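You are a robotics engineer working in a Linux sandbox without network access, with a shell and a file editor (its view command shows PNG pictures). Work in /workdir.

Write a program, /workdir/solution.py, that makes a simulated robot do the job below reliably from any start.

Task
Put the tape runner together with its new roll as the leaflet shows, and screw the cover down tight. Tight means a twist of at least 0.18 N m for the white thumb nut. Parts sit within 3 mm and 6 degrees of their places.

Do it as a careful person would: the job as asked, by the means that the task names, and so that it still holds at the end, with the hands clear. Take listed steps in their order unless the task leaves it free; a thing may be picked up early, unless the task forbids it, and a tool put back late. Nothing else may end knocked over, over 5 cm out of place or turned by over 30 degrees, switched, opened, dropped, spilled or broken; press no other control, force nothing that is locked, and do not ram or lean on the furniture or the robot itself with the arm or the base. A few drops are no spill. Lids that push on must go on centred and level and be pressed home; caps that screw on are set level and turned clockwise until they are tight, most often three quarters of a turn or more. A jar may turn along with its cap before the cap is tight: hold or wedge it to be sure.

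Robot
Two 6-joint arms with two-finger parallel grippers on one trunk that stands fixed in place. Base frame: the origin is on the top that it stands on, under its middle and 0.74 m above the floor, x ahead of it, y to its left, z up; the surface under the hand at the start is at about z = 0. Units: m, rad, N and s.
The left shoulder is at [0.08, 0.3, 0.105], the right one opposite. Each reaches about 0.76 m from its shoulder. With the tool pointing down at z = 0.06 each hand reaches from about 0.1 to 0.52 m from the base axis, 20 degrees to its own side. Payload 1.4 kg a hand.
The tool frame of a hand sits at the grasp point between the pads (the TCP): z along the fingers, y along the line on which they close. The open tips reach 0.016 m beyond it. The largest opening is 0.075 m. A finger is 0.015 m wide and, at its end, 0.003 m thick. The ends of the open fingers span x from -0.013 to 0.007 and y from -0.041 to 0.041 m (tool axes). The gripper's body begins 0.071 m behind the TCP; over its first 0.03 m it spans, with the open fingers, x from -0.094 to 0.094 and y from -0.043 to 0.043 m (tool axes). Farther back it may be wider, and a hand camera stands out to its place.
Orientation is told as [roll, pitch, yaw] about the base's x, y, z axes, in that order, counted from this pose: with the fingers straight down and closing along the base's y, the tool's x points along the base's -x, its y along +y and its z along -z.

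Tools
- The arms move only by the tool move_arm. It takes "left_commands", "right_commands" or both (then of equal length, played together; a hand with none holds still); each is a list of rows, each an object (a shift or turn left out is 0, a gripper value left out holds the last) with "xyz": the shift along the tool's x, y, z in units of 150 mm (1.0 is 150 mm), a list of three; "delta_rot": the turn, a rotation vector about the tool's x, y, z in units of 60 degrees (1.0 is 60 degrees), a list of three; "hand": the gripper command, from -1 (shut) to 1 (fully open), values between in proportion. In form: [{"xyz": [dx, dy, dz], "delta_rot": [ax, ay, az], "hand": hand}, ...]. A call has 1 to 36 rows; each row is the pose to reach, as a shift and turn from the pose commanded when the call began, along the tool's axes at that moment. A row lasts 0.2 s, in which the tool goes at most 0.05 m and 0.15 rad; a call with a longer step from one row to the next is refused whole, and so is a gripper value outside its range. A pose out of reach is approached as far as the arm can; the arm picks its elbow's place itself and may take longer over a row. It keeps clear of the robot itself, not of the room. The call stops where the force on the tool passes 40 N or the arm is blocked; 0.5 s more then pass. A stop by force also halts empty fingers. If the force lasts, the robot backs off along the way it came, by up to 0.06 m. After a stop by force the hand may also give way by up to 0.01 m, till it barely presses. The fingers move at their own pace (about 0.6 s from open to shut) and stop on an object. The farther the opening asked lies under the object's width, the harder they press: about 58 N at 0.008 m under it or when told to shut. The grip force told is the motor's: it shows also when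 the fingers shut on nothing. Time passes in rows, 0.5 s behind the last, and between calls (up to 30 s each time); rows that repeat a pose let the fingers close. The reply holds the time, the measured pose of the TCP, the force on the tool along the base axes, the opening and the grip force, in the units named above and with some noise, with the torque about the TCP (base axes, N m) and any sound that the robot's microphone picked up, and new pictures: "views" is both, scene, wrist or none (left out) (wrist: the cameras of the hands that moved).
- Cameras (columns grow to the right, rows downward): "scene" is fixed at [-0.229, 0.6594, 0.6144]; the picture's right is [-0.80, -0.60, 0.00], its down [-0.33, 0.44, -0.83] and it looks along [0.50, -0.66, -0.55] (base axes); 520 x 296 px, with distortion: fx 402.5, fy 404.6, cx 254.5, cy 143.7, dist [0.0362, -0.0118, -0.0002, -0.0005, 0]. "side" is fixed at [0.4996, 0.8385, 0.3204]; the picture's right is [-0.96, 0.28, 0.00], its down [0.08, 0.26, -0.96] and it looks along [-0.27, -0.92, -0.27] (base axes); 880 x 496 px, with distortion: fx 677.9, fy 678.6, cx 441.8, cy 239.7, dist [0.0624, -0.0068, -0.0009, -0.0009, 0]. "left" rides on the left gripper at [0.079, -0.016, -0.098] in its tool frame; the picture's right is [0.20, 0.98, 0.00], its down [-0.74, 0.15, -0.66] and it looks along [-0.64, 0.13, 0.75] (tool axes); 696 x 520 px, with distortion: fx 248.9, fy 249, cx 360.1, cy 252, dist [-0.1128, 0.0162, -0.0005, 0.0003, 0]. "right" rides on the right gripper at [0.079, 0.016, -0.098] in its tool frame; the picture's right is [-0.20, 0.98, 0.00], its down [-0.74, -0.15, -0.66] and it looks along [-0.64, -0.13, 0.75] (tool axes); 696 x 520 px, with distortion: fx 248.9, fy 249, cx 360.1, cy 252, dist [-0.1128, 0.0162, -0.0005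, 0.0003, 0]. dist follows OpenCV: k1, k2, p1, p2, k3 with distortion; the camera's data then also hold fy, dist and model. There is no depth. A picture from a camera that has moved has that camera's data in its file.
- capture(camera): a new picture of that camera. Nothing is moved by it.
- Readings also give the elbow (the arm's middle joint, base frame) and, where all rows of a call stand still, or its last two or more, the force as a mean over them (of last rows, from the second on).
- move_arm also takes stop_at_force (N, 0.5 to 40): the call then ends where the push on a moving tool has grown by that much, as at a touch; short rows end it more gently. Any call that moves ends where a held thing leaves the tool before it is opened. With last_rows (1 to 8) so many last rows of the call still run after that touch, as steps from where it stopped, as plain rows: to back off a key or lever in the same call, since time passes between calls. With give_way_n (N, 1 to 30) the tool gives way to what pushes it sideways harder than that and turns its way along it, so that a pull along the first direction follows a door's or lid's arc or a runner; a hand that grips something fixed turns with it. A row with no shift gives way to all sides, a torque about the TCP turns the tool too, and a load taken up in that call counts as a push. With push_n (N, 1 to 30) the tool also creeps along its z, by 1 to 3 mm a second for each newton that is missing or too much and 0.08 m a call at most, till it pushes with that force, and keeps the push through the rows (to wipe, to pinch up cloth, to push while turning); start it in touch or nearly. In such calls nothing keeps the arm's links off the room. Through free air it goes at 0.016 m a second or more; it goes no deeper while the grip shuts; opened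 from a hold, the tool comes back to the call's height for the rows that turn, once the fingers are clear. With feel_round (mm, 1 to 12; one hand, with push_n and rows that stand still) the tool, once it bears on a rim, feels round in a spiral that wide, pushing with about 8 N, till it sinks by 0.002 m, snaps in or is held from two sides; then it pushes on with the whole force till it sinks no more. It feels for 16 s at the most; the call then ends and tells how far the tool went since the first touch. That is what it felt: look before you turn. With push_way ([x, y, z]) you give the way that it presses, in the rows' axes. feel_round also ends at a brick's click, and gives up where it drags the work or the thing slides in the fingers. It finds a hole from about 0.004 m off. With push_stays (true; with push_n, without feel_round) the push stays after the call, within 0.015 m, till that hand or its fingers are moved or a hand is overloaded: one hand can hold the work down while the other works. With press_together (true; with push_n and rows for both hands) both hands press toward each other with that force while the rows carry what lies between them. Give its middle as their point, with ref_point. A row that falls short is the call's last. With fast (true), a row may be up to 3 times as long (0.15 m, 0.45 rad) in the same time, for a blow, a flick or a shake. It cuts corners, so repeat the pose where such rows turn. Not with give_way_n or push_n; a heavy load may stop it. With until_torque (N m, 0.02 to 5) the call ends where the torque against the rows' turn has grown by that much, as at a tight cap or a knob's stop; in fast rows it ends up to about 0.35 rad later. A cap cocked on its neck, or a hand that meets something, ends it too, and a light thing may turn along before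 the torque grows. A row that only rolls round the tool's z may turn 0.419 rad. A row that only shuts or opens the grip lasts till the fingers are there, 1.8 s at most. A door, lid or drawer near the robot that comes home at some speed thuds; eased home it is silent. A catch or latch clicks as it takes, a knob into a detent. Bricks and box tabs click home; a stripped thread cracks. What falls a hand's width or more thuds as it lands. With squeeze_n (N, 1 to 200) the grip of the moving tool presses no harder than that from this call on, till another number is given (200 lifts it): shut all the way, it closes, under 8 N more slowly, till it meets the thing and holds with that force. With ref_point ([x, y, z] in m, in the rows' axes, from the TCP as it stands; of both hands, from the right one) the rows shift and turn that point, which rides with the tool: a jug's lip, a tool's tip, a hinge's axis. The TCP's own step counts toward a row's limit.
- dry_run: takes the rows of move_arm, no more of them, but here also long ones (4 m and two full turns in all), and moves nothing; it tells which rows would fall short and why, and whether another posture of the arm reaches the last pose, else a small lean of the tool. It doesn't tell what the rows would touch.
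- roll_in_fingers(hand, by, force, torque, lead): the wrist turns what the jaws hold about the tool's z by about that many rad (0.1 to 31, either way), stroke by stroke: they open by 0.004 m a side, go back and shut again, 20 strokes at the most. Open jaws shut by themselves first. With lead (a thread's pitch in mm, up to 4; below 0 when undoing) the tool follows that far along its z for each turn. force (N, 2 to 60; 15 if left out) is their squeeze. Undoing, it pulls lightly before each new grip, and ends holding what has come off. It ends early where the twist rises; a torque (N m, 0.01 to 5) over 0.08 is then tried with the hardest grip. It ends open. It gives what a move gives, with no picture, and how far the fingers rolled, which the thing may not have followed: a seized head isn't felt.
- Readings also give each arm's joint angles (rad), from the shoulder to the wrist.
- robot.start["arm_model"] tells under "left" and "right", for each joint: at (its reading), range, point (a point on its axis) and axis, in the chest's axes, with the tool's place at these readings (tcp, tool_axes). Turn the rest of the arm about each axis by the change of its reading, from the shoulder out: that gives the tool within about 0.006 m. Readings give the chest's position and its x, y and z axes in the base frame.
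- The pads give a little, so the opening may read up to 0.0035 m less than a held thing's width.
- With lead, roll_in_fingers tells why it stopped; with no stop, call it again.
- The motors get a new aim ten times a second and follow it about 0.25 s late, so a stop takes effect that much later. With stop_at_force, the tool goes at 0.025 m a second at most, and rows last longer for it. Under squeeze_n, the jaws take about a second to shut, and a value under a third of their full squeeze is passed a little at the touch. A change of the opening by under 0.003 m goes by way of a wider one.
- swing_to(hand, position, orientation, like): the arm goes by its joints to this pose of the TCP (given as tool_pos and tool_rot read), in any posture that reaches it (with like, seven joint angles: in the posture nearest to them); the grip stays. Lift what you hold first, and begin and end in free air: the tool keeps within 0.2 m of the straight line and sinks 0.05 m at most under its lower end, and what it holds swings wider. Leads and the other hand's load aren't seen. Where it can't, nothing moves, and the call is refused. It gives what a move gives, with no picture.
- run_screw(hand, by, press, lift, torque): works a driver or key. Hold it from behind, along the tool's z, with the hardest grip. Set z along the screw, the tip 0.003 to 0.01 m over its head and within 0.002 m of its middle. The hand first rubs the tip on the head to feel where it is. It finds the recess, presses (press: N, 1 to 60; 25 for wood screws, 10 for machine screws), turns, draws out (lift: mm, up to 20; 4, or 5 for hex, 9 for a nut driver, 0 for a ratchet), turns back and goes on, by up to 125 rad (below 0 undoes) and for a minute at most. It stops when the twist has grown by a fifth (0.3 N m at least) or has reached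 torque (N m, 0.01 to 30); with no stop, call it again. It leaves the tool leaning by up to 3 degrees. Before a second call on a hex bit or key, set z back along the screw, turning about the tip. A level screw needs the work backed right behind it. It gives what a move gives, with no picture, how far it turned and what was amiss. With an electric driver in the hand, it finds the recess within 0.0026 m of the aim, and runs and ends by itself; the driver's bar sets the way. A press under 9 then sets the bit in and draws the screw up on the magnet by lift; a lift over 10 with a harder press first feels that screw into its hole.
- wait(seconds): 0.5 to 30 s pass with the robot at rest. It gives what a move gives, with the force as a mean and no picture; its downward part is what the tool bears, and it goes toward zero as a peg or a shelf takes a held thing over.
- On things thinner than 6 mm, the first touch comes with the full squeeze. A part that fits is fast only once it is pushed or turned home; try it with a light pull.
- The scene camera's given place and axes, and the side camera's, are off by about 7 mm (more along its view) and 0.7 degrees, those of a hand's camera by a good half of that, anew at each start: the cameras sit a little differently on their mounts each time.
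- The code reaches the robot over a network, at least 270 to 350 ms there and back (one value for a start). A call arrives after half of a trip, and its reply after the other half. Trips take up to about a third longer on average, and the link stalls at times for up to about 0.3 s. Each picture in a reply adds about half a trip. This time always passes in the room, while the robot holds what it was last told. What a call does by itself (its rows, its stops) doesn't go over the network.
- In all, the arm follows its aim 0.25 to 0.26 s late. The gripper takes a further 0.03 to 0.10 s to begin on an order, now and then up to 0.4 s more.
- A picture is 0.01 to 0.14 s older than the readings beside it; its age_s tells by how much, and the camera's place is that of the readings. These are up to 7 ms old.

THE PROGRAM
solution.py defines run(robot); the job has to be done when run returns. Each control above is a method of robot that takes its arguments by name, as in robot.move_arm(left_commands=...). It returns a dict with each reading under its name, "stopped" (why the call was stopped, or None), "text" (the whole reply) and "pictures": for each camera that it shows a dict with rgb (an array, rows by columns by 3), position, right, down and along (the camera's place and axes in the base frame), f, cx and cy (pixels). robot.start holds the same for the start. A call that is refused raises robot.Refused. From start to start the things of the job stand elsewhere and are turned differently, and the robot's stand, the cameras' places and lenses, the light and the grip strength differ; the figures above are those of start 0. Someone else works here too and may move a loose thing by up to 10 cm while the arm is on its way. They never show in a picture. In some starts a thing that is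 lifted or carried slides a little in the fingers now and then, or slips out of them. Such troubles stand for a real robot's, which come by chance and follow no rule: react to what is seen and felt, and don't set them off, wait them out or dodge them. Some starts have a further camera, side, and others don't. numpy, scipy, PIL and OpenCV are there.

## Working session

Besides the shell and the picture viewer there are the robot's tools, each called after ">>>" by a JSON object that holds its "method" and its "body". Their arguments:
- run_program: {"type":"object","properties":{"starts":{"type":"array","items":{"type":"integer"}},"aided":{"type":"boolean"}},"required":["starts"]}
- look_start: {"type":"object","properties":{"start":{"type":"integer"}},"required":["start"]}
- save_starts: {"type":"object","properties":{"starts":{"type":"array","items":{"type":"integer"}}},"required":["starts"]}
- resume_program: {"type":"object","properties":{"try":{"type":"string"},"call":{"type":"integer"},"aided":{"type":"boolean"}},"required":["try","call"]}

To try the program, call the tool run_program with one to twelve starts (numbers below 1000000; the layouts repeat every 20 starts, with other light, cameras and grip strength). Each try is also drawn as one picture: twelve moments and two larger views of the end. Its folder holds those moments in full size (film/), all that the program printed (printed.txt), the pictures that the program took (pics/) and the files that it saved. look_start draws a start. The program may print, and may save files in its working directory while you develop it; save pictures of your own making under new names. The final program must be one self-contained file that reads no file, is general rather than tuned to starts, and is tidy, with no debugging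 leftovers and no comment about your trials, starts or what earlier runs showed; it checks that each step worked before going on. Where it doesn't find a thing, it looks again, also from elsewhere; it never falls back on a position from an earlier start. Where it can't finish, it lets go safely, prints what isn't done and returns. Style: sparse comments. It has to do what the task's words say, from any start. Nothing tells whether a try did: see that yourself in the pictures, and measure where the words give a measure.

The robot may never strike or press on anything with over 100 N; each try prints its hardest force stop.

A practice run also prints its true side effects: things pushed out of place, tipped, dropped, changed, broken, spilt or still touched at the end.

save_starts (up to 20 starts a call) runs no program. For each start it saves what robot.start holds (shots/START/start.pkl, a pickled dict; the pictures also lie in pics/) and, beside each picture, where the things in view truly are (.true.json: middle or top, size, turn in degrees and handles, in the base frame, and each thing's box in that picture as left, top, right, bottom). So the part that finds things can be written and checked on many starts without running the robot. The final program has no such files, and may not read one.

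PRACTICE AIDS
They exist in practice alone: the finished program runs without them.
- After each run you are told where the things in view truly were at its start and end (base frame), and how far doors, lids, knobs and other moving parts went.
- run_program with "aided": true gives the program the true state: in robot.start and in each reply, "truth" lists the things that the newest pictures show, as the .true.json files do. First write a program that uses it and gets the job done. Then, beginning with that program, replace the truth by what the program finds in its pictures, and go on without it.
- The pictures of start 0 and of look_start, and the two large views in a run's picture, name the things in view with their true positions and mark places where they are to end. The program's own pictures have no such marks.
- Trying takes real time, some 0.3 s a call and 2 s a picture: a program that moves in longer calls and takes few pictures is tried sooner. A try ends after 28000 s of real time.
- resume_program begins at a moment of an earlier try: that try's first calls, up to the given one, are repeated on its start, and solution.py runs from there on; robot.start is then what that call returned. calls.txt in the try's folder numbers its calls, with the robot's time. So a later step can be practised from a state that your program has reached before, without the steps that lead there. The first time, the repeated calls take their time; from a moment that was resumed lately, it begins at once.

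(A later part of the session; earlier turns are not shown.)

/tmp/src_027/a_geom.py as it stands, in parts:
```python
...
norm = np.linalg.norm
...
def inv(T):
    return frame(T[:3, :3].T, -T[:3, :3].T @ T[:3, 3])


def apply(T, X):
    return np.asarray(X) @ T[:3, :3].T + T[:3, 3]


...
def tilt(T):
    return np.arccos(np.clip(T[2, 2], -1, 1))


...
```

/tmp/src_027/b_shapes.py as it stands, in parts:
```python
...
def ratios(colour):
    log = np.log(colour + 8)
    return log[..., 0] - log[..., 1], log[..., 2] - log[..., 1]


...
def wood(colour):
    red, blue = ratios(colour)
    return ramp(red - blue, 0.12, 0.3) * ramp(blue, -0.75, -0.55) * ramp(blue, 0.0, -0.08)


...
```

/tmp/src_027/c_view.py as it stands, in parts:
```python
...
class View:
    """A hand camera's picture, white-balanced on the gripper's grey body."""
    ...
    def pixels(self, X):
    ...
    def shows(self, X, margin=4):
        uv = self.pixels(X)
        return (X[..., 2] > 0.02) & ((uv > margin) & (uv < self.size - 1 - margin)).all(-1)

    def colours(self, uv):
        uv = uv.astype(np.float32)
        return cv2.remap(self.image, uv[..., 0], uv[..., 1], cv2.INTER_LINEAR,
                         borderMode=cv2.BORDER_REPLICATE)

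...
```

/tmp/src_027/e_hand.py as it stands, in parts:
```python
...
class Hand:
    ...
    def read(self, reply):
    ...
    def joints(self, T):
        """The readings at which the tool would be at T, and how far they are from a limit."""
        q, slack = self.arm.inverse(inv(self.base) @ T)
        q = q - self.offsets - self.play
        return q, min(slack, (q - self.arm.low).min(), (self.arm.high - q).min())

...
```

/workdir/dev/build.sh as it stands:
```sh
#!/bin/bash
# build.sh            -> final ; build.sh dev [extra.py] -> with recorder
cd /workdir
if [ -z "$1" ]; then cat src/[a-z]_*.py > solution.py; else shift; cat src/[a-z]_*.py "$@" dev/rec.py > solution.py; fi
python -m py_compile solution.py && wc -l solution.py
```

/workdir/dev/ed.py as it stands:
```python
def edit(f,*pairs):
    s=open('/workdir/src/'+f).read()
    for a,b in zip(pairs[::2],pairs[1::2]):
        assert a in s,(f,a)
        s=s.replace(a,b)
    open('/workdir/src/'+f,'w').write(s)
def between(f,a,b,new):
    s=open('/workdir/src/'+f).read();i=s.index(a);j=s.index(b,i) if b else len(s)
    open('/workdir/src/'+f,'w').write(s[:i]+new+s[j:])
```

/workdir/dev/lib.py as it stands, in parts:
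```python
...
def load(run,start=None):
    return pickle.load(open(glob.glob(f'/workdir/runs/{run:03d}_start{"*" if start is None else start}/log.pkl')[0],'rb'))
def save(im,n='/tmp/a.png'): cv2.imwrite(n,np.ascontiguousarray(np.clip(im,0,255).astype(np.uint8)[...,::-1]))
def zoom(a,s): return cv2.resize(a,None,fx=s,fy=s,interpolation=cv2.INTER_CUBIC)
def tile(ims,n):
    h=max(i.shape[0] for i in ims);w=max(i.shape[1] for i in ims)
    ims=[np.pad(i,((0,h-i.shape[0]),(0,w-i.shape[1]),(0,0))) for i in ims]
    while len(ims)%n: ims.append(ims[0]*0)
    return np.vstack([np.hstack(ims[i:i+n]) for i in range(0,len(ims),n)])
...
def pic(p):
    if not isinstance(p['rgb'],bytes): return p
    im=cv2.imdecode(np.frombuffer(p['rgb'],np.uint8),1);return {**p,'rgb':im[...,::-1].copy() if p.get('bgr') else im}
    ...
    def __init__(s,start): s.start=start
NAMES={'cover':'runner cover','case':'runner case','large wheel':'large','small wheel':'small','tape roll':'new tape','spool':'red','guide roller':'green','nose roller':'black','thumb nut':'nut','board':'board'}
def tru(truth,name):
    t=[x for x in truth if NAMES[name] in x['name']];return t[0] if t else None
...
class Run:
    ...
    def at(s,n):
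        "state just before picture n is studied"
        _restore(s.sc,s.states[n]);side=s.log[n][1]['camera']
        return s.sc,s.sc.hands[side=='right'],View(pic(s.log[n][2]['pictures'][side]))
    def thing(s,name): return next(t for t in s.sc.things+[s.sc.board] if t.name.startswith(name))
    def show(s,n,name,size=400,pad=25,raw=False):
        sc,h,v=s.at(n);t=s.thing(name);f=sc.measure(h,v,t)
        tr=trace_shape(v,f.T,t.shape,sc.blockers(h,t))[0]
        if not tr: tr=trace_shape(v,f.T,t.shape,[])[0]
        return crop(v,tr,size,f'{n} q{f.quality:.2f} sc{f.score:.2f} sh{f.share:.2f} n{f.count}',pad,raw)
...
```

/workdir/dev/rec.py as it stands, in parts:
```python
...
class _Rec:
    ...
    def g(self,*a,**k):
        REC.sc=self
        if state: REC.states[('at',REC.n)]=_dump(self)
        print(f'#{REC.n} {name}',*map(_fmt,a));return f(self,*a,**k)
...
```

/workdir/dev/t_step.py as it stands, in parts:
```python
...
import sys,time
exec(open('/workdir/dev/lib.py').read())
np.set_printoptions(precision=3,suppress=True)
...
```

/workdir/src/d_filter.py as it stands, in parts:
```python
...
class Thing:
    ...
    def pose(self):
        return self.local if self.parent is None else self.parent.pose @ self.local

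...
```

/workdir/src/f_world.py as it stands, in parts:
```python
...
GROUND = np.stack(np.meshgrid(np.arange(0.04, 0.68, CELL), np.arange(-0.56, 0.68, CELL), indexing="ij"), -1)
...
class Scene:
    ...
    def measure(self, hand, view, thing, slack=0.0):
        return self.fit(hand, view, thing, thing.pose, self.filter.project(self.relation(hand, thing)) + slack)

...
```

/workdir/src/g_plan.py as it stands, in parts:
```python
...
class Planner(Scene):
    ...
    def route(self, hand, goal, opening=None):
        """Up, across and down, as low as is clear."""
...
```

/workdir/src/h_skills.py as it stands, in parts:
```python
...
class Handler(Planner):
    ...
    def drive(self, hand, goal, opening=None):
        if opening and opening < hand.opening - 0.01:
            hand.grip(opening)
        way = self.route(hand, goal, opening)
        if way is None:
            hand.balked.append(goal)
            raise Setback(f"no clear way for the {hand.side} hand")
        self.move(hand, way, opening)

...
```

```bash
cd /workdir && export OMP_NUM_THREADS=1; cat > /tmp/t5.py <<'E'
exec(open('/workdir/dev/lib.py').read())
ims=[]
for s in (84,91,80):
    R=Run(27,s);ns=[n for n in R.states if isinstance(n,int)]
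    out=[]
    for n in ns:
        sc,h,v=R.at(n);t=R.thing('nose')
        if not t.known or h.load or tilt(t.pose)>.3: continue
        X=apply(inv(h.pose@h.mount),t.middle)
        if norm(X)<.15 and sc.measure(h,v,t).share>.95: out.append(n)
    for n in out[-4:]:
        im=R.show(n,'nose',300,8,True);tt=tru(R.log[n][2]['truth'],'nose roller')
        im=(255*(im/255.)**.5).astype(np.uint8);cv2.putText(im,f'{s} tilt {tt and tt["tilt"]}',(2,290),0,.6,(255,0,0),2);ims.append(im)
save(tile(ims,4))
E
python /tmp/t5.py
```

```text
(no output)
```

View /tmp/a.png

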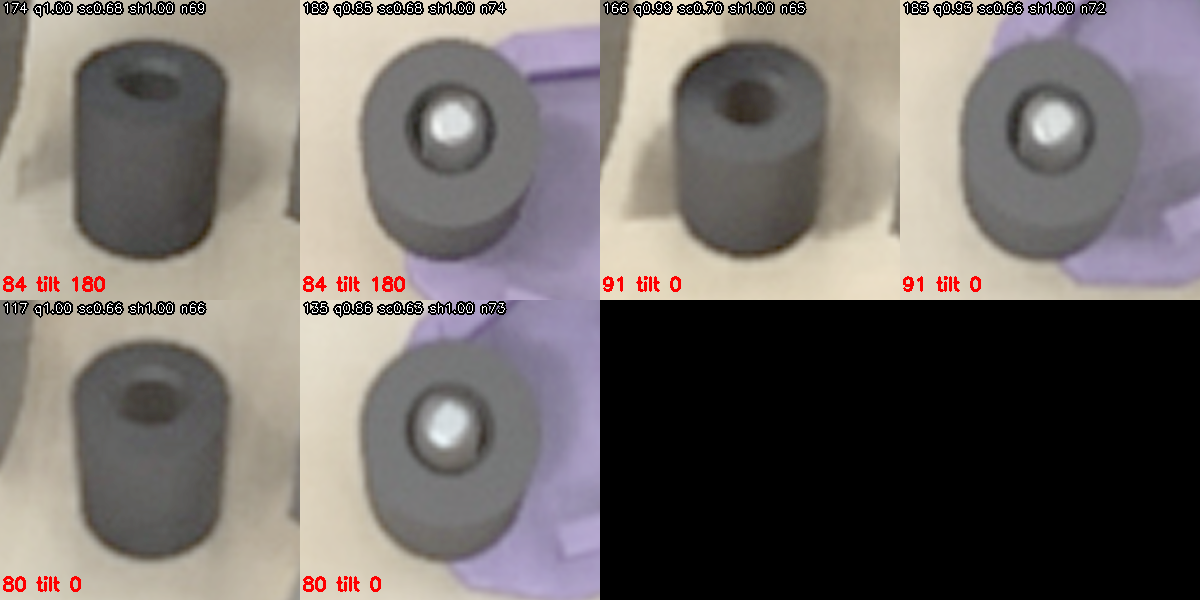

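```bash
cd /workdir && export OMP_NUM_THREADS=1; cat > /tmp/e2.py <<'E'
exec(open('/workdir/dev/ed.py').read())
edit('h_skills.py',"way = self.route(hand, goal, opening)\n","way = self.route(hand, goal, opening) if hand.joints(goal)[1] > 0 else None\n")
E
python /tmp/e2.py
dev/build.sh dev
```

```text
2261 solution.py
```

>>> {"method": "run_program", "body": {"starts": [94,114,89,90,92,93,95,97,98,99,104,134], "aided": true}}

```text
start 94: the program ran to its end; ended at 817 s after 427 calls; force stops 0; side effects: none; picture: runs/028_start94/film.png
truly, at the start (base frame, m): tape runner case middle [0.238, -0.012, 0.033], turned 63.0 degrees; large drive wheel middle [0.438, 0.15, 0.021], turned -84.0 degrees; small drive wheel middle [0.289, 0.231, 0.021], turned -174.0 degrees; new tape roll middle [0.537, 0.332, 0.008], turned 28.0 degrees; red winding spool middle [0.494, 0.218, 0.016], turned -115.0 degrees; black nose roller middle [0.425, 0.065, 0.018], turned -70.0 degrees; green guide roller middle [0.531, -0.124, 0.007], turned -82.0 degrees; tape runner cover middle [0.445, -0.121, 0.031], turned -90.0 degrees; white thumb nut middle [0.262, -0.205, 0.015], turned -16.0 degrees; runner project board middle [0.37, -0.01, 0.004], turned -90.0 degrees; leaflet middle [0.643, 0.001, 0.133], turned -90.0 degrees
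truly, at the end (base frame, m): tape runner case middle [0.29, 0.009, 0.033], turned -63.0 degrees; large drive wheel middle [0.309, -0.03, 0.026], turned -118.0 degrees; small drive wheel middle [0.286, 0.015, 0.026], turned 154.0 degrees; new tape roll middle [0.309, -0.031, 0.026], turned 9.0 degrees; red winding spool middle [0.286, 0.015, 0.026], turned -163.0 degrees; black nose roller middle [0.253, 0.081, 0.023], turned -111.0 degrees; green guide roller middle [0.273, 0.053, 0.023], turned -115.0 degrees; tape runner cover middle [0.289, 0.008, 0.035], turned -63.0 degrees; white thumb nut middle [0.309, -0.03, 0.051], turned -21.0 degrees; runner project board middle [0.37, -0.01, 0.004], turned -90.0 degrees
Setback: the case is not in sight.
Setback: the right hand was stopped: stopped in row 9 (right hand): the held thing left the tool; the commanded pose is now the measured one.
The guide roller has slipped out.
The thumb nut takes 0.34 N m more than in running down.
The tape runner is put together and its cover is screwed down tight.
calls 427 pics 122 cpu 71

start 114: the program ran to its end; ended at 814 s after 411 calls; force stops 0; side effects: none; picture: runs/028_start114/film.png
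truly, at the start (base frame, m): tape runner case middle [0.238, -0.012, 0.033], turned 63.0 degrees; large drive wheel middle [0.438, 0.15, 0.021], turned -84.0 degrees; small drive wheel middle [0.289, 0.231, 0.021], turned -174.0 degrees; new tape roll middle [0.537, 0.332, 0.008], turned 28.0 degrees; red winding spool middle [0.494, 0.218, 0.016], turned -115.0 degrees; black nose roller middle [0.425, 0.065, 0.018], turned -70.0 degrees; green guide roller middle [0.531, -0.124, 0.007], turned -82.0 degrees; tape runner cover middle [0.445, -0.121, 0.031], turned -90.0 degrees; white thumb nut middle [0.262, -0.205, 0.015], turned -16.0 degrees; runner project board middle [0.37, -0.01, 0.004], turned -90.0 degrees; leaflet middle [0.643, 0.001, 0.133], turned -90.0 degrees
truly, at the end (base frame, m): tape runner case middle [0.286, 0.005, 0.033], turned -65.0 degrees; large drive wheel middle [0.304, -0.035, 0.026], turned -120.0 degrees; small drive wheel middle [0.282, 0.011, 0.026], turned 137.0 degrees; new tape roll middle [0.304, -0.035, 0.026], turned 7.0 degrees; red winding spool middle [0.282, 0.011, 0.026], turned -106.0 degrees; black nose roller middle [0.251, 0.078, 0.023], turned -105.0 degrees; green guide roller middle [0.27, 0.049, 0.023], turned 154.0 degrees; tape runner cover middle [0.285, 0.005, 0.035], turned -65.0 degrees; white thumb nut middle [0.304, -0.034, 0.051], turned -22.0 degrees; runner project board middle [0.37, -0.01, 0.004], turned -90.0 degrees
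Setback: the guide roller is not between the fingers.
Setback: the case is not in sight.
The thumb nut takes 0.35 N m more than in running down.
The tape runner is put together and its cover is screwed down tight.
calls 411 pics 118 cpu 58

start 89: the program ran to its end; ended at 780 s after 402 calls; force stops 0; side effects: none; picture: runs/028_start89/film.png
truly, at the start (base frame, m): tape runner case middle [0.225, 0.055, 0.033], turned 15.0 degrees; large drive wheel middle [0.434, 0.206, 0.021], turned 4.0 degrees; small drive wheel middle [0.357, 0.191, 0.021], turned 5.0 degrees; new tape roll middle [0.242, 0.289, 0.016], turned 24.0 degrees; red winding spool middle [0.33, 0.245, 0.016], turned -132.0 degrees; black nose roller middle [0.271, 0.172, 0.018], turned 39.0 degrees; green guide roller middle [0.427, -0.113, 0.018], turned -13.0 degrees; tape runner cover middle [0.439, 0.014, 0.031], turned 75.0 degrees; white thumb nut middle [0.223, -0.218, 0.012], turned 7.0 degrees; runner project board middle [0.363, 0.088, 0.004], turned -88.0 degrees; leaflet middle [0.632, 0.108, 0.133], turned -90.0 degrees
truly, at the end (base frame, m): tape runner case middle [0.247, 0.04, 0.033], turned 63.0 degrees; large drive wheel middle [0.267, 0.079, 0.026], turned -53.0 degrees; small drive wheel middle [0.244, 0.034, 0.026], turned -52.0 degrees; new tape roll middle [0.267, 0.078, 0.026], turned -78.0 degrees; red winding spool middle [0.245, 0.035, 0.026], turned 141.0 degrees; black nose roller middle [0.21, -0.032, 0.023], turned -64.0 degrees; tape runner cover middle [0.248, 0.04, 0.035], turned 63.0 degrees; white thumb nut middle [0.267, 0.079, 0.051], turned -89.0 degrees; runner project board middle [0.363, 0.088, 0.004],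 turned -88.0 degrees
Setback: the cover is not between the fingers.
Setback: the cover is not between the fingers.
Setback: the cover is not between the fingers.
The thumb nut takes 0.34 N m more than in running down.
The tape runner is put together and its cover is screwed down tight.
calls 402 pics 118 cpu 60

start 90: the program ran to its end; ended at 690 s after 354 calls; force stops 0; side effects: none; picture: runs/028_start90/film.png
truly, at the start (base frame, m): tape runner case middle [0.236, 0.106, 0.033], turned -110.0 degrees; large drive wheel middle [0.36, 0.194, 0.021], turned -94.0 degrees; small drive wheel middle [0.247, 0.305, 0.021], turned 7.0 degrees; new tape roll middle [0.421, 0.317, 0.016], turned 166.0 degrees; red winding spool middle [0.462, 0.19, 0.016], turned -79.0 degrees; black nose roller middle [0.3, -0.208, 0.018], turned -72.0 degrees; green guide roller middle [0.474, -0.256, 0.01], turned 103.0 degrees; tape runner cover middle [0.419, -0.082, 0.031], turned 171.0 degrees; white thumb nut middle [0.269, -0.067, 0.015], turned -105.0 degrees; runner project board middle [0.37, 0.09, 0.004], turned -90.0 degrees; leaflet middle [0.641, 0.048, 0.133], turned -89.0 degrees
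truly, at the end (base frame, m): tape runner case middle [0.31, 0.062, 0.033], turned 133.0 degrees; large drive wheel middle [0.28, 0.093, 0.026], turned -126.0 degrees; small drive wheel middle [0.314, 0.057, 0.026], turned -70.0 degrees; new tape roll middle [0.28, 0.093, 0.026], turned 120.0 degrees; red winding spool middle [0.314, 0.057, 0.026], turned -171.0 degrees; black nose roller middle [0.365, 0.002, 0.023], turned -45.0 degrees; green guide roller middle [0.338, 0.024, 0.023], turned -64.0 degrees; tape runner cover middle [0.31, 0.062, 0.035], turned 133.0 degrees; white thumb nut middle [0.28, 0.093, 0.051], turned -123.0 degrees; runner project board middle [0.37, 0.09, 0.004], turned -90.0 degrees
The thumb nut takes 0.33 N m more than in running down.
The tape runner is put together and its cover is screwed down tight.
calls 354 pics 103 cpu 48

start 92: the program ran to its end; ended at 657 s after 324 calls; force stops 0; side effects: none; picture: runs/028_start92/film.png
truly, at the start (base frame, m): tape runner case middle [0.23, -0.002, 0.033], turned -61.0 degrees; large drive wheel middle [0.435, 0.04, 0.021], turned -123.0 degrees; small drive wheel middle [0.339, 0.347, 0.013], turned -35.0 degrees; new tape roll middle [0.379, -0.072, 0.016], turned 98.0 degrees; red winding spool middle [0.342, 0.13, 0.016], turned 110.0 degrees; black nose roller middle [0.265, -0.359, 0.01], turned -47.0 degrees; green guide roller middle [0.231, -0.302, 0.018], turned 134.0 degrees; tape runner cover middle [0.434, -0.267, 0.031], turned 66.0 degrees; white thumb nut middle [0.479, -0.124, 0.015], turned -52.0 degrees; runner project board middle [0.37, -0.01, 0.004], turned -90.0 degrees; leaflet middle [0.628, -0.007, 0.133], turned -90.0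 degrees
truly, at the end (base frame, m): tape runner case middle [0.263, 0.022, 0.033], turned 75.0 degrees; large drive wheel middle [0.275, 0.063, 0.026], turned -138.0 degrees; small drive wheel middle [0.261, 0.015, 0.026], turned -125.0 degrees; new tape roll middle [0.275, 0.064, 0.026], turned -172.0 degrees; red winding spool middle [0.261, 0.015, 0.026], turned 64.0 degrees; black nose roller middle [0.242, -0.057, 0.023], turned 43.0 degrees; green guide roller middle [0.246, -0.022, 0.023], turned -137.0 degrees; tape runner cover middle [0.263, 0.021, 0.035], turned 75.0 degrees; white thumb nut middle [0.275, 0.064, 0.051], turned -58.0 degrees; runner project board middle [0.37, -0.01, 0.004], turned -90.0 degrees
The thumb nut takes 0.33 N m more than in running down.
The tape runner is put together and its cover is screwed down tight.
calls 324 pics 95 cpu 50

start 93: the program ran to its end; ended at 695 s after 353 calls; force stops 0; side effects: none; picture: runs/028_start93/film.png
truly, at the start (base frame, m): tape runner case middle [0.188, -0.047, 0.033], turned 159.0 degrees; large drive wheel middle [0.309, 0.181, 0.021], turned -99.0 degrees; small drive wheel middle [0.214, 0.194, 0.021], turned 92.0 degrees; new tape roll middle [0.163, 0.102, 0.013], turned -149.0 degrees; red winding spool middle [0.459, 0.201, 0.016], turned -157.0 degrees; black nose roller middle [0.32, -0.15, 0.018], turned 100.0 degrees; green guide roller middle [0.162, -0.143, 0.01], turned -142.0 degrees; tape runner cover middle [0.367, -0.277, 0.031], turned 106.0 degrees; white thumb nut middle [0.27, -0.156, 0.015], turned -115.0 degrees; runner project board middle [0.32, -0.06, 0.004], turned -90.0 degrees; leaflet middle [0.587, -0.068, 0.133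], turned -88.0 degrees
truly, at the end (base frame, m): tape runner case middle [0.261, 0.015, 0.033], turned 50.0 degrees; large drive wheel middle [0.289, 0.048, 0.026], turned -139.0 degrees; new tape roll middle [0.289, 0.048, 0.026], turned 142.0 degrees; red winding spool middle [0.257, 0.009, 0.026], turned 179.0 degrees; black nose roller middle [0.209, -0.048, 0.023], turned 122.0 degrees; green guide roller middle [0.227, -0.018, 0.023], turned -106.0 degrees; tape runner cover middle [0.261, 0.015, 0.035], turned 50.0 degrees; white thumb nut middle [0.289, 0.048, 0.051], turned -127.0 degrees; runner project board middle [0.32, -0.06, 0.004], turned -90.0 degrees; yellow gift box middle [0.32, 0.718, 0.035], turned -81.0 degrees
The thumb nut takes 0.32 N m more than in running down.
The tape runner is put together and its cover is screwed down tight.
calls 353 pics 100 cpu 57

start 95: the program ran to its end; ended at 794 s after 395 calls; force stops 0; side effects: none; picture: runs/028_start95/film.png
truly, at the start (base frame, m): tape runner case middle [0.161, -0.012, 0.031], turned -93.0 degrees; large drive wheel middle [0.486, 0.354, 0.013], turned -49.0 degrees; small drive wheel middle [0.421, 0.117, 0.021], turned -165.0 degrees; new tape roll middle [0.345, 0.055, 0.016], turned -79.0 degrees; red winding spool middle [0.291, 0.155, 0.016], turned 86.0 degrees; black nose roller middle [0.164, -0.138, 0.009], turned -94.0 degrees; tape runner cover middle [0.28, -0.241, 0.031], turned 80.0 degrees; white thumb nut middle [0.174, -0.249, 0.012], turned -125.0 degrees; runner project board middle [0.322, 0.024, 0.004], turned -89.0 degrees; leaflet middle [0.59, 0.039, 0.133], turned -89.0 degrees
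truly, at the end (base frame, m): tape runner case middle [0.294, -0.073, 0.033], turned 36.0 degrees; large drive wheel middle [0.329, -0.048, 0.026], turned -119.0 degrees; small drive wheel middle [0.288, -0.077, 0.026], turned 157.0 degrees; new tape roll middle [0.33, -0.048, 0.026], turned -133.0 degrees; red winding spool middle [0.288, -0.076, 0.026], turned -42.0 degrees; black nose roller middle [0.228, -0.12, 0.023], turned -151.0 degrees; green guide roller middle [0.253, -0.096, 0.023], turned -132.0 degrees; tape runner cover middle [0.294, -0.073, 0.035], turned 36.0 degrees; white thumb nut middle [0.329, -0.047, 0.051], turned -56.0 degrees; runner project board middle [0.322, 0.024, 0.004], turned -89.0 degrees
Setback: no clear way for the right hand.
Setback: no clear way for the left hand.
The thumb nut takes 0.32 N m more than in running down.
The tape runner is put together and its cover is screwed down tight.
calls 395 pics 113 cpu 76

start 97: the program ran to its end; ended at 228 s after 136 calls; force stops 0; side effects: none; picture: runs/028_start97/film.png
truly, at the start (base frame, m): tape runner case middle [0.214, -0.02, 0.033], turned -37.0 degrees; large drive wheel middle [0.168, 0.149, 0.02], turned -157.0 degrees; small drive wheel middle [0.364, 0.192, 0.021], turned 79.0 degrees; new tape roll middle [0.319, 0.309, 0.008], turned -133.0 degrees; red winding spool middle [0.332, 0.128, 0.016], turned -157.0 degrees; black nose roller middle [0.234, -0.267, 0.018], turned 51.0 degrees; green guide roller middle [0.24, -0.153, 0.018], turned 61.0 degrees; tape runner cover middle [0.387, -0.197, 0.031], turned 103.0 degrees; white thumb nut middle [0.235, -0.211, 0.015], turned 11.0 degrees; leaflet middle [0.582, -0.079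, 0.133], turned -89.0 degrees; runner project board middle [0.312, -0.042, 0.004], turned -91.0 degrees
truly, at the end (base frame, m): tape runner case middle [0.214, -0.02, 0.033], turned -37.0 degrees; large drive wheel middle [0.168, 0.149, 0.02], turned -157.0 degrees; small drive wheel middle [0.364, 0.192, 0.021], turned 79.0 degrees; new tape roll middle [0.319, 0.309, 0.008], turned -133.0 degrees; red winding spool middle [0.332, 0.128, 0.016], turned -157.0 degrees; black nose roller middle [0.234, -0.267, 0.018], turned 51.0 degrees; green guide roller middle [0.24, -0.153, 0.018], turned 61.0 degrees; tape runner cover middle [0.387, -0.197, 0.031], turned 103.0 degrees; white thumb nut middle [0.235, -0.211, 0.015], turned 11.0 degrees; runner project board middle [0.312, -0.042, 0.004], turned -91.0 degrees; yellow gift box middle [0.32, 0.718, 0.035], turned -81.0 degrees; leaflet middle [0.582, -0.079, 0.133], turned -89.0 degrees
Setback: the board is not to be found.
Setback: the board is not to be found.
Setback: the board is not to be found.
Setback: the board is not to be found.
Setback: the board is not to be found.
Setback: the board is not to be found.
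Setback: the board is not to be found.
Setback: the board is not to be found.
Not done: fitting the small wheel, fitting the large wheel, fitting the spool, fitting the tape roll, fitting the guide roller, fitting the nose roller, fitting
calls 136 pics 60 cpu 4

start 98: the program ran to its end; ended at 688 s after 369 calls; force stops 0; side effects: none; picture: runs/028_start98/film.png
truly, at the start (base frame, m): tape runner case middle [0.33, -0.002, 0.033], turned -90.0 degrees; large drive wheel middle [0.347, 0.329, 0.013], turned -63.0 degrees; small drive wheel middle [0.248, -0.106, 0.021], turned 167.0 degrees; new tape roll middle [0.47, 0.228, 0.016], turned 159.0 degrees; red winding spool middle [0.461, 0.144, 0.016], turned -10.0 degrees; black nose roller middle [0.202, 0.028, 0.01], turned 124.0 degrees; green guide roller middle [0.226, -0.052, 0.018], turned -8.0 degrees; tape runner cover middle [0.445, -0.121, 0.031], turned -90.0 degrees; white thumb nut middle [0.426, -0.255, 0.015], turned -138.0 degrees; runner project board middle [0.37, -0.01, 0.004], turned -90.0 degrees; leaflet middle [0.635, -0.01, 0.133], turned -90.0 degrees
truly, at the end (base frame, m): tape runner case middle [0.327, -0.009, 0.033], turned -97.0 degrees; large drive wheel middle [0.323, -0.053, 0.026], turned -115.0 degrees; small drive wheel middle [0.329, -0.002, 0.026], turned 112.0 degrees; new tape roll middle [0.323, -0.052, 0.026], turned 105.0 degrees; red winding spool middle [0.329, -0.002, 0.026], turned -49.0 degrees; black nose roller middle [0.338, 0.072, 0.023], turned 71.0 degrees; green guide roller middle [0.338, 0.036, 0.023], turned 12.0 degrees; tape runner cover middle [0.328, -0.009, 0.035], turned -97.0 degrees; white thumb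 nut middle [0.322, -0.052, 0.051], turned -152.0 degrees; runner project board middle [0.37, -0.01, 0.004], turned -90.0 degrees
The thumb nut takes 0.41 N m more than in running down.
The tape runner is put together and its cover is screwed down tight.
calls 369 pics 109 cpu 54

start 99: the program ran to its end; ended at 696 s after 345 calls; force stops 0; side effects: none; picture: runs/028_start99/film.png
truly, at the start (base frame, m): tape runner case middle [0.417, 0.193, 0.033], turned 97.0 degrees; large drive wheel middle [0.458, 0.424, 0.021], turned -86.0 degrees; small drive wheel middle [0.441, 0.344, 0.021], turned -98.0 degrees; new tape roll middle [0.342, 0.521, 0.008], turned -108.0 degrees; red winding spool middle [0.352, 0.061, 0.016], turned -102.0 degrees; black nose roller middle [0.274, 0.26, 0.018], turned -9.0 degrees; green guide roller middle [0.142, 0.174, 0.01], turned -12.0 degrees; tape runner cover middle [0.401, -0.099, 0.031], turned -72.0 degrees; white thumb nut middle [0.485, 0.045, 0.015], turned -85.0 degrees; runner project board middle [0.37, 0.14, 0.004], turned -90.0 degrees; leaflet middle [0.633, 0.223, 0.133], turned -90.0 degrees
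truly, at the end (base frame, m): tape runner case middle [0.279, -0.027, 0.033], turned -93.0 degrees; large drive wheel middle [0.277, -0.071, 0.026], turned 180.0 degrees; small drive wheel middle [0.279, -0.02, 0.026], turned -163.0 degrees; new tape roll middle [0.277, -0.07, 0.026], turned 143.0 degrees; red winding spool middle [0.28, -0.02, 0.026], turned -136.0 degrees; black nose roller middle [0.284, 0.054, 0.023], turned -103.0 degrees; green guide roller middle [0.287, 0.019, 0.023], turned -75.0 degrees; tape runner cover middle [0.279, -0.027, 0.035], turned -93.0 degrees; white thumb nut middle [0.277, -0.071, 0.051], turned -166.0 degrees; runner project board middle [0.37, 0.14, 0.004], turned -90.0 degrees; leaflet middle [0.633, 0.223, 0.133], turned -90.0 degrees
The thumb nut takes 0.32 N m more than in running down.
The tape runner is put together and its cover is screwed down tight.
calls 345 pics 101 cpu 44

start 104: the program ran to its end; ended at 778 s after 379 calls; force stops 0; side effects: none; picture: runs/028_start104/film.png
truly, at the start (base frame, m): tape runner case middle [0.266, 0.128, 0.033], turned -76.0 degrees; large drive wheel middle [0.28, 0.339, 0.021], turned -73.0 degrees; small drive wheel middle [0.243, 0.266, 0.021], turned 88.0 degrees; new tape roll middle [0.251, 0.445, 0.013], turned -77.0 degrees; red winding spool middle [0.372, 0.485, 0.008], turned 48.0 degrees; black nose roller middle [0.2, -0.034, 0.009], turned -100.0 degrees; green guide roller middle [0.429, 0.138, 0.018], turned -77.0 degrees; tape runner cover middle [0.446, 0.018, 0.031], turned -91.0 degrees; white thumb nut middle [0.22, 0.0, 0.012], turned -124.0 degrees; runner project board middle [0.372, 0.13, 0.004], turned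 -91.0 degrees; leaflet middle [0.639, 0.172, 0.133], turned -92.0 degrees
truly, at the end (base frame, m): tape runner case middle [0.266, 0.13, 0.033], turned -79.0 degrees; large drive wheel middle [0.274, 0.088, 0.026], turned -136.0 degrees; small drive wheel middle [0.265, 0.137, 0.026], turned 40.0 degrees; new tape roll middle [0.274, 0.087, 0.026], turned 145.0 degrees; red winding spool middle [0.265, 0.137, 0.026], turned -75.0 degrees; green guide roller middle [0.262, 0.177, 0.023], turned -21.0 degrees; tape runner cover middle [0.266, 0.131, 0.035], turned -79.0 degrees; white thumb nut middle [0.274, 0.088, 0.051], turned -25.0 degrees; runner project board middle [0.371, 0.13, 0.004], turned -91.0 degrees; leaflet middle [0.639, 0.172, 0.133], turned -92.0 degrees
Setback: there is too little room.
The thumb nut takes 0.35 N m more than in running down.
The tape runner is put together and its cover is screwed down tight.
calls 379 pics 110 cpu 70

start 134: the program ran to its end; ended at 770 s after 382 calls; force stops 0; side effects: none; picture: runs/028_start134/film.png
truly, at the start (base frame, m): tape runner case middle [0.238, -0.012, 0.033], turned 63.0 degrees; large drive wheel middle [0.438, 0.15, 0.021], turned -84.0 degrees; small drive wheel middle [0.289, 0.231, 0.021], turned -174.0 degrees; new tape roll middle [0.537, 0.332, 0.008], turned 28.0 degrees; red winding spool middle [0.494, 0.218, 0.016], turned -115.0 degrees; black nose roller middle [0.425, 0.065, 0.018], turned -70.0 degrees; green guide roller middle [0.531, -0.124, 0.007], turned -82.0 degrees; tape runner cover middle [0.445, -0.121, 0.031], turned -90.0 degrees; white thumb nut middle [0.262, -0.205, 0.015], turned -16.0 degrees; runner project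 board middle [0.37, -0.01, 0.004], turned -90.0 degrees; leaflet middle [0.643, 0.001, 0.133], turned -90.0 degrees
truly, at the end (base frame, m): tape runner case middle [0.298, 0.003, 0.033], turned -64.0 degrees; large drive wheel middle [0.317, -0.036, 0.026], turned -117.0 degrees; small drive wheel middle [0.295, 0.009, 0.026], turned 137.0 degrees; new tape roll middle [0.317, -0.037, 0.026], turned 12.0 degrees; red winding spool middle [0.295, 0.009, 0.026], turned -104.0 degrees; black nose roller middle [0.262, 0.076, 0.023], turned -103.0 degrees; green guide roller middle [0.282, 0.047, 0.023], turned -146.0 degrees; tape runner cover middle [0.297, 0.003, 0.035], turned -64.0 degrees; white thumb nut middle [0.317, -0.036, 0.051], turned -27.0 degrees; runner project board middle [0.37, -0.01, 0.004], turned -90.0 degrees
Setback: the right hand was stopped: stopped in row 23 (right hand): the held thing left the tool; the commanded pose is now the measured one.
The guide roller has slipped out.
Setback: the thumb nut is not in sight.
The thumb nut takes 0.40 N m more than in running down.
The tape runner is put together and its cover is screwed down tight.
calls 382 pics 110 cpu 57
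```

```bash
cd /workdir && export OMP_NUM_THREADS=1; cat > /tmp/t6.py <<'E'
exec(open('/workdir/dev/lib.py').read())
log=load(28,97)
ims=[]
for side in('left','right'):
    p=pic(log[0][2]['pictures'][side]);ims.append(p['rgb'][::-1,::-1]);ims.append(np.clip(View(p).image,0,255)[::-1,::-1]);v=View(p);ims.append(np.dstack([wood(v.image)*255]*3)[::-1,::-1])
    rgb=p['rgb'];c=int(p['cx']);print(rgb[-45:-5,c-25:c+25].mean((0,1)))
for l in log[1:9]:
    if l[0]=='capture' and len(ims)<9:
        p=pic(l[2]['pictures'][l[1]['camera']]);v=View(p);ims+=[p['rgb'][::-1,::-1],np.clip(v.image,0,255)[::-1,::-1],np.dstack([wood(v.image)*255]*3)[::-1,::-1]]
save(zoom(tile([i.astype(np.float32) for i in ims],3),.7))
E
python /tmp/t6.py
```

```text
[58.9 49.6 43.5]
[43.5 38.8 35.7]
```

View /tmp/a.png

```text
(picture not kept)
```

```bash
cd /workdir && export OMP_NUM_THREADS=1; ls shots | wc -l; cat > /tmp/t7.py <<'E'
exec(open('/workdir/dev/lib.py').read())
import json
np.set_printoptions(precision=2,suppress=True,linewidth=200)
seen={}
for f in sorted(glob.glob('/workdir/runs/0*/log.pkl')):
    s=int(f.split('start')[1].split('/')[0])
    if s in seen: continue
    st=pickle.load(open(f,'rb'))[0][2]
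    if not st.get('truth') or not tru(st['truth'],'board'): continue
    seen[s]=1;b=tru(st['truth'],'board')['centre'];row=[]
    for side in ('left','right'):
        p=pic(st['pictures'][side]);v=View(p);rgb=p['rgb'].astype(np.float32);c=int(p['cx']);g=rgb[-45:-5,c-25:c+25].mean((0,1))
        X=np.dstack([GROUND,np.zeros(GROUND.shape[:2])]);Y=apply(inv(v.told),X);uv=v.pixels(Y)
        ok=v.shows(Y)&(norm(Y,axis=2)<.4)&(uv[...,1]<215)&(X[...,0]<b[0]+.14)&(np.abs(X[...,1])<.55)
        over=(np.abs(X[...,:2]-b[:2])-[.145,.3]).max(-1)
        col=v.colours(uv);w=np.median(col[ok&(over<-.02)],0);t=np.median(col[ok&(over>.03)],0)
        rw,rt=ratios(w),ratios(t)
        row.append('g %3.0f cast %5.2f | wood %3.0f r-b %5.2f b %5.2f w%.1f | table %3.0f r-b %5.2f b %5.2f'%(g.mean(),np.log(g[0]/g[2]),w.mean(),rw[0]-rw[1],rw[1],wood(w),t.mean(),rt[0]-rt[1],rt[1]))
    print('%3d'%s,' || '.join(row))
E
python /tmp/t7.py 2>/dev/null | sort -k5 -n
```

```text
20
```

```bash
cd /workdir && export OMP_NUM_THREADS=1; python /tmp/t7.py 2>&1 | tail -5
```

```text
Traceback (most recent call last):
  File "/tmp/t7.py", line 8, in <module>
    st=pickle.load(open(f,'rb'))[0][2]
       ~~~~~~~~~~~~~~~~~~~~~~~~~~~~^^^
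KeyError: 2
```

```bash
cd /workdir && export OMP_NUM_THREADS=1; sed -i "s#sorted(glob.glob('/workdir/runs/0\*/log.pkl'))#sorted(glob.glob('/workdir/runs/007*/log.pkl')+glob.glob('/workdir/runs/019*/log.pkl')+glob.glob('/workdir/runs/02[0456789]*/log.pkl'))#" /tmp/t7.py; python /tmp/t7.py 2>&1 | sort -k5 -n
```

```text
 86 g  46 cast -0.07 | wood 133 r-b  0.32 b -0.21 w1.0 | table 197 r-b  0.11 b -0.09 || g  53 cast -0.01 | wood 201 r-b  0.31 b -0.21 w1.0 | table 189 r-b  0.07 b -0.05
 36 g  47 cast -0.06 | wood 142 r-b  0.32 b -0.22 w1.0 | table 225 r-b  0.08 b -0.06 || g  47 cast -0.00 | wood 191 r-b  0.26 b -0.18 w0.8 | table 187 r-b  0.05 b -0.05
 88 g  52 cast -0.05 | wood 154 r-b  0.33 b -0.22 w1.0 | table 224 r-b  0.09 b -0.07 || g  42 cast -0.04 | wood 195 r-b  0.30 b -0.22 w1.0 | table 178 r-b  0.05 b -0.03
 21 g  48 cast -0.04 | wood 153 r-b  0.28 b -0.18 w0.9 | table 216 r-b  0.06 b -0.05 || g  42 cast  0.08 | wood 147 r-b  0.24 b -0.16 w0.6 | table 156 r-b  0.05 b -0.05
 98 g  53 cast -0.04 | wood 140 r-b  0.32 b -0.22 w1.0 | table 185 r-b  0.08 b -0.07 || g  34 cast  0.03 | wood 146 r-b  0.23 b -0.13 w0.6 | table 158 r-b  0.08 b -0.06
 79 g  54 cast -0.03 | wood 161 r-b  0.27 b -0.15 w0.8 | table 217 r-b  0.08 b -0.06 || g  50 cast -0.02 | wood 172 r-b  0.31 b -0.20 w1.0 | table 176 r-b  0.08 b -0.06
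 72 g  54 cast -0.02 | wood 140 r-b  0.31 b -0.20 w1.0 | table 192 r-b  0.10 b -0.07 || g  41 cast -0.06 | wood 182 r-b  0.32 b -0.20 w1.0 | table 179 r-b  0.10 b -0.08
 69 g  42 cast -0.01 | wood 124 r-b  0.28 b -0.15 w0.9 | table 190 r-b  0.07 b -0.04 || g  43 cast  0.08 | wood 177 r-b  0.24 b -0.13 w0.6 | table 186 r-b  0.05 b -0.04
 90 g  45 cast -0.01 | wood 138 r-b  0.32 b -0.21 w1.0 | table 204 r-b  0.08 b -0.06 || g  41 cast  0.00 | wood 152 r-b  0.25 b -0.15 w0.7 | table 171 r-b  0.09 b -0.06
 26 g  41 cast  0.00 | wood 140 r-b  0.30 b -0.20 w1.0 | table 198 r-b  0.08 b -0.07 || g  51 cast  0.01 | wood 210 r-b  0.30 b -0.21 w1.0 | table 200 r-b  0.07 b -0.05
 91 g  67 cast  0.01 | wood 197 r-b  0.23 b -0.15 w0.6 | table 255 r-b -0.01 b -0.05 || g  31 cast  0.03 | wood 167 r-b  0.32 b -0.22 w1.0 | table 163 r-b  0.09 b -0.07
 28 g  52 cast  0.02 | wood 184 r-b  0.26 b -0.18 w0.8 | table 255 r-b -0.02 b -0.05 || g  39 cast  0.02 | wood 202 r-b  0.27 b -0.20 w0.8 | table 179 r-b  0.02 b -0.02
104 g  45 cast  0.02 | wood 171 r-b  0.29 b -0.20 w1.0 | table 225 r-b  0.04 b -0.05 || g  45 cast  0.04 | wood 184 r-b  0.29 b -0.20 w0.9 | table 187 r-b  0.06 b -0.06
 94 g  85 cast  0.03 | wood 208 r-b  0.30 b -0.19 w1.0 | table 255 r-b -0.03 b -0.00 || g  48 cast  0.13 | wood 180 r-b  0.22 b -0.13 w0.5 | table 190 r-b  0.05 b -0.05
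 54 g  56 cast  0.04 | wood 154 r-b  0.28 b -0.18 w0.9 | table 208 r-b  0.04 b -0.04 || g  36 cast -0.01 | wood 152 r-b  0.24 b -0.15 w0.7 | table 157 r-b  0.08 b -0.06
 95 g  57 cast  0.04 | wood 179 r-b  0.27 b -0.19 w0.8 | table 236 r-b  0.02 b -0.04 || g  48 cast  0.04 | wood 220 r-b  0.25 b -0.17 w0.7 | table 200 r-b  0.05 b -0.04
 96 g  62 cast  0.05 | wood 184 r-b  0.31 b -0.20 w1.0 | table 250 r-b -0.00 b -0.05 || g  42 cast -0.00 | wood 178 r-b  0.31 b -0.20 w1.0 | table 180 r-b  0.08 b -0.06
 34 g  53 cast  0.06 | wood 143 r-b  0.31 b -0.21 w1.0 | table 200 r-b  0.07 b -0.05 || g  41 cast -0.01 | wood 179 r-b  0.24 b -0.14 w0.7 | table 195 r-b  0.08 b -0.06
 35 g  57 cast  0.06 | wood 171 r-b  0.28 b -0.20 w0.9 | table 217 r-b  0.03 b -0.04 || g  48 cast -0.01 | wood 199 r-b  0.27 b -0.19 w0.9 | table 201 r-b  0.06 b -0.05
 66 g  47 cast  0.06 | wood 143 r-b  0.27 b -0.16 w0.8 | table 214 r-b  0.06 b -0.04 || g  39 cast  0.11 | wood 162 r-b  0.26 b -0.18 w0.8 | table 159 r-b  0.04 b -0.03
 62 g  46 cast  0.07 | wood 139 r-b  0.30 b -0.20 w1.0 | table 195 r-b  0.06 b -0.04 || g  57 cast  0.06 | wood 203 r-b  0.28 b -0.19 w0.9 | table 215 r-b  0.06 b -0.05
 84 g  46 cast  0.07 | wood 172 r-b  0.27 b -0.17 w0.8 | table 224 r-b -0.00 b -0.02 || g  32 cast  0.10 | wood 169 r-b  0.27 b -0.19 w0.8 | table 168 r-b  0.05 b -0.04
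 93 g  61 cast  0.07 | wood 171 r-b  0.25 b -0.16 w0.7 | table 234 r-b  0.01 b -0.02 || g  49 cast -0.01 | wood 204 r-b  0.22 b -0.12 w0.5 | table 205 r-b  0.05 b -0.04
 20 g  58 cast  0.08 | wood 187 r-b  0.26 b -0.18 w0.8 | table 227 r-b  0.01 b -0.04 || g  45 cast  0.10 | wood 178 r-b  0.19 b -0.12 w0.4 | table 179 r-b  0.04 b -0.05
 78 g  54 cast  0.08 | wood 164 r-b  0.25 b -0.16 w0.7 | table 221 r-b  0.01 b -0.02 || g  42 cast  0.13 | wood 184 r-b  0.15 b -0.08 w0.2 | table 192 r-b  0.02 b -0.03
 67 g  64 cast  0.09 | wood 191 r-b  0.27 b -0.17 w0.8 | table 253 r-b -0.07 b -0.03 || g  52 cast  0.04 | wood 184 r-b  0.27 b -0.18 w0.8 | table 180 r-b  0.06 b -0.05
 24 g  68 cast  0.10 | wood 203 r-b  0.23 b -0.15 w0.6 | table 253 r-b -0.07 b -0.03 || g  41 cast  0.10 | wood 191 r-b  0.26 b -0.20 w0.8 | table 192 r-b  0.05 b -0.06
 83 g  64 cast  0.10 | wood 210 r-b  0.28 b -0.20 w0.9 | table 252 r-b -0.06 b -0.02 || g  40 cast  0.09 | wood 135 r-b  0.03 b  0.12 w0.0 | table 192 r-b  0.05 b -0.04
 33 g  60 cast  0.11 | wood 181 r-b  0.23 b -0.15 w0.6 | table 230 r-b -0.01 b -0.03 || g  56 cast  0.14 | wood 203 r-b  0.17 b -0.11 w0.3 | table 199 r-b  0.01 b -0.02
 40 g  72 cast  0.11 | wood 197 r-b  0.26 b -0.16 w0.8 | table 253 r-b -0.08 b  0.00 || g  51 cast  0.03 | wood 169 r-b  0.23 b -0.13 w0.6 | table 177 r-b  0.06 b -0.04
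 99 g  64 cast  0.11 | wood 184 r-b  0.20 b -0.11 w0.5 | table 253 r-b -0.09 b -0.02 || g  43 cast  0.10 | wood 165 r-b  0.27 b -0.18 w0.8 | table 169 r-b  0.04 b -0.03
134 g  42 cast  0.11 | wood 119 r-b  0.28 b -0.18 w0.9 | table 182 r-b  0.01 b -0.03 || g  44 cast  0.14 | wood 180 r-b  0.20 b -0.12 w0.4 | table 183 r-b  0.04 b -0.04
 44 g  57 cast  0.14 | wood 180 r-b  0.22 b -0.15 w0.6 | table 240 r-b -0.06 b  0.01 || g  32 cast  0.15 | wood 165 r-b  0.23 b -0.17 w0.6 | table 166 r-b  0.01 b -0.03
 92 g  54 cast  0.14 | wood 154 r-b  0.25 b -0.15 w0.7 | table 222 r-b  0.04 b -0.03 || g  41 cast  0.14 | wood 184 r-b  0.24 b -0.16 w0.7 | table 179 r-b  0.03 b -0.03
 77 g  52 cast  0.15 | wood 177 r-b  0.25 b -0.17 w0.7 | table 239 r-b -0.03 b -0.01 || g  40 cast  0.12 | wood 170 r-b  0.07 b  0.00 w0.0 | table 178 r-b  0.01 b -0.02
 82 g  51 cast  0.15 | wood 170 r-b  0.22 b -0.14 w0.5 | table 243 r-b -0.05 b  0.00 || g  42 cast  0.07 | wood 199 r-b  0.22 b -0.14 w0.6 | table 206 r-b  0.00 b -0.00
 27 g  54 cast  0.16 | wood 163 r-b  0.24 b -0.17 w0.7 | table 225 r-b -0.00 b -0.04 || g  44 cast -0.02 | wood 198 r-b  0.25 b -0.18 w0.7 | table 199 r-b  0.05 b -0.05
 31 g  44 cast  0.16 | wood 166 r-b  0.20 b -0.13 w0.5 | table 226 r-b  0.00 b -0.02 || g  41 cast  0.15 | wood 178 r-b  0.28 b -0.20 w0.9 | table 175 r-b  0.05 b -0.05
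 80 g  64 cast  0.16 | wood 191 r-b  0.26 b -0.17 w0.8 | table 249 r-b -0.08 b -0.02 || g  54 cast  0.20 | wood 215 r-b  0.14 b -0.11 w0.1 | table 227 r-b  0.01 b -0.03
 65 g  41 cast  0.17 | wood 145 r-b  0.26 b -0.17 w0.8 | table 200 r-b  0.01 b -0.02 || g  34 cast  0.13 | wood 127 r-b  0.17 b -0.09 w0.3 | table 141 r-b  0.01 b -0.01
 71 g  58 cast  0.17 | wood 187 r-b  0.21 b -0.15 w0.5 | table 242 r-b -0.05 b -0.02 || g  30 cast  0.22 | wood 196 r-b  0.23 b -0.17 w0.6 | table 199 r-b  0.01 b -0.02
 89 g  59 cast  0.17 | wood 162 r-b  0.20 b -0.11 w0.5 | table 230 r-b  0.00 b -0.02 || g  46 cast  0.12 | wood 176 r-b  0.21 b -0.13 w0.5 | table 188 r-b  0.03 b -0.03
114 g  68 cast  0.17 | wood 189 r-b  0.27 b -0.18 w0.8 | table 249 r-b -0.09 b -0.02 || g  46 cast  0.12 | wood 187 r-b  0.19 b -0.12 w0.4 | table 195 r-b  0.04 b -0.04
 75 g  73 cast  0.18 | wood 196 r-b  0.22 b -0.15 w0.5 | table 249 r-b -0.10 b  0.01 || g  56 cast  0.15 | wood 211 r-b  0.21 b -0.14 w0.5 | table 219 r-b  0.01 b -0.01
 85 g  59 cast  0.18 | wood 183 r-b  0.27 b -0.19 w0.9 | table 245 r-b -0.07 b -0.02 || g  35 cast  0.10 | wood 142 r-b  0.20 b -0.09 w0.4 | table 159 r-b  0.04 b -0.02
 63 g  40 cast  0.19 | wood 189 r-b  0.22 b -0.16 w0.5 | table 237 r-b -0.06 b  0.00 || g  42 cast  0.11 | wood 128 r-b  0.02 b  0.12 w0.0 | table 184 r-b  0.03 b -0.02
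 70 g  46 cast  0.19 | wood 151 r-b  0.24 b -0.16 w0.7 | table 220 r-b  0.00 b -0.02 || g  46 cast  0.17 | wood 160 r-b  0.19 b -0.11 w0.4 | table 171 r-b  0.02 b -0.02
 73 g  57 cast  0.19 | wood 189 r-b  0.23 b -0.16 w0.6 | table 239 r-b -0.04 b -0.02 || g  35 cast  0.15 | wood 169 r-b  0.17 b -0.10 w0.3 | table 171 r-b  0.01 b -0.03
 76 g  46 cast  0.19 | wood 155 r-b  0.24 b -0.15 w0.7 | table 217 r-b -0.02 b -0.01 || g  42 cast  0.18 | wood 168 r-b  0.20 b -0.13 w0.5 | table 171 r-b  0.00 b -0.01
 29 g  54 cast  0.21 | wood 161 r-b  0.22 b -0.13 w0.5 | table 234 r-b -0.03 b -0.03 || g  37 cast  0.09 | wood 161 r-b  0.23 b -0.14 w0.6 | table 168 r-b  0.04 b -0.04
 41 g  50 cast  0.22 | wood 166 r-b  0.19 b -0.13 w0.4 | table 242 r-b -0.12 b  0.01 || g  41 cast  0.23 | wood 167 r-b  0.15 b -0.09 w0.1 | table 185 r-b -0.01 b -0.01
 81 g  50 cast  0.22 | wood 156 r-b  0.18 b -0.13 w0.3 | table 222 r-b -0.06 b -0.01 || g  37 cast  0.28 | wood 168 r-b  0.14 b -0.11 w0.1 | table 172 r-b -0.02 b -0.02
 47 g  47 cast  0.23 | wood 131 r-b  0.24 b -0.18 w0.7 | table 198 r-b  0.00 b -0.03 || g  53 cast  0.18 | wood 228 r-b  0.08 b -0.15 w0.0 | table 232 r-b -0.01 b -0.03
 87 g  59 cast  0.26 | wood 174 r-b  0.22 b -0.15 w0.6 | table 238 r-b -0.10 b -0.00 || g  48 cast  0.18 | wood 204 r-b  0.20 b -0.15 w0.4 | table 204 r-b  0.00 b -0.01
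 97 g  51 cast  0.30 | wood 172 r-b  0.22 b -0.15 w0.6 | table 221 r-b -0.07 b  0.02 || g  39 cast  0.20 | wood 158 r-b  0.09 b -0.03 w0.0 | table 173 r-b -0.02 b  0.00
 68 g  49 cast  0.39 | wood 150 r-b  0.20 b -0.15 w0.5 | table 218 r-b -0.09 b  0.01 || g  40 cast  0.21 | wood 175 r-b  0.22 b -0.16 w0.6 | table 157 r-b -0.01 b  0.01
```

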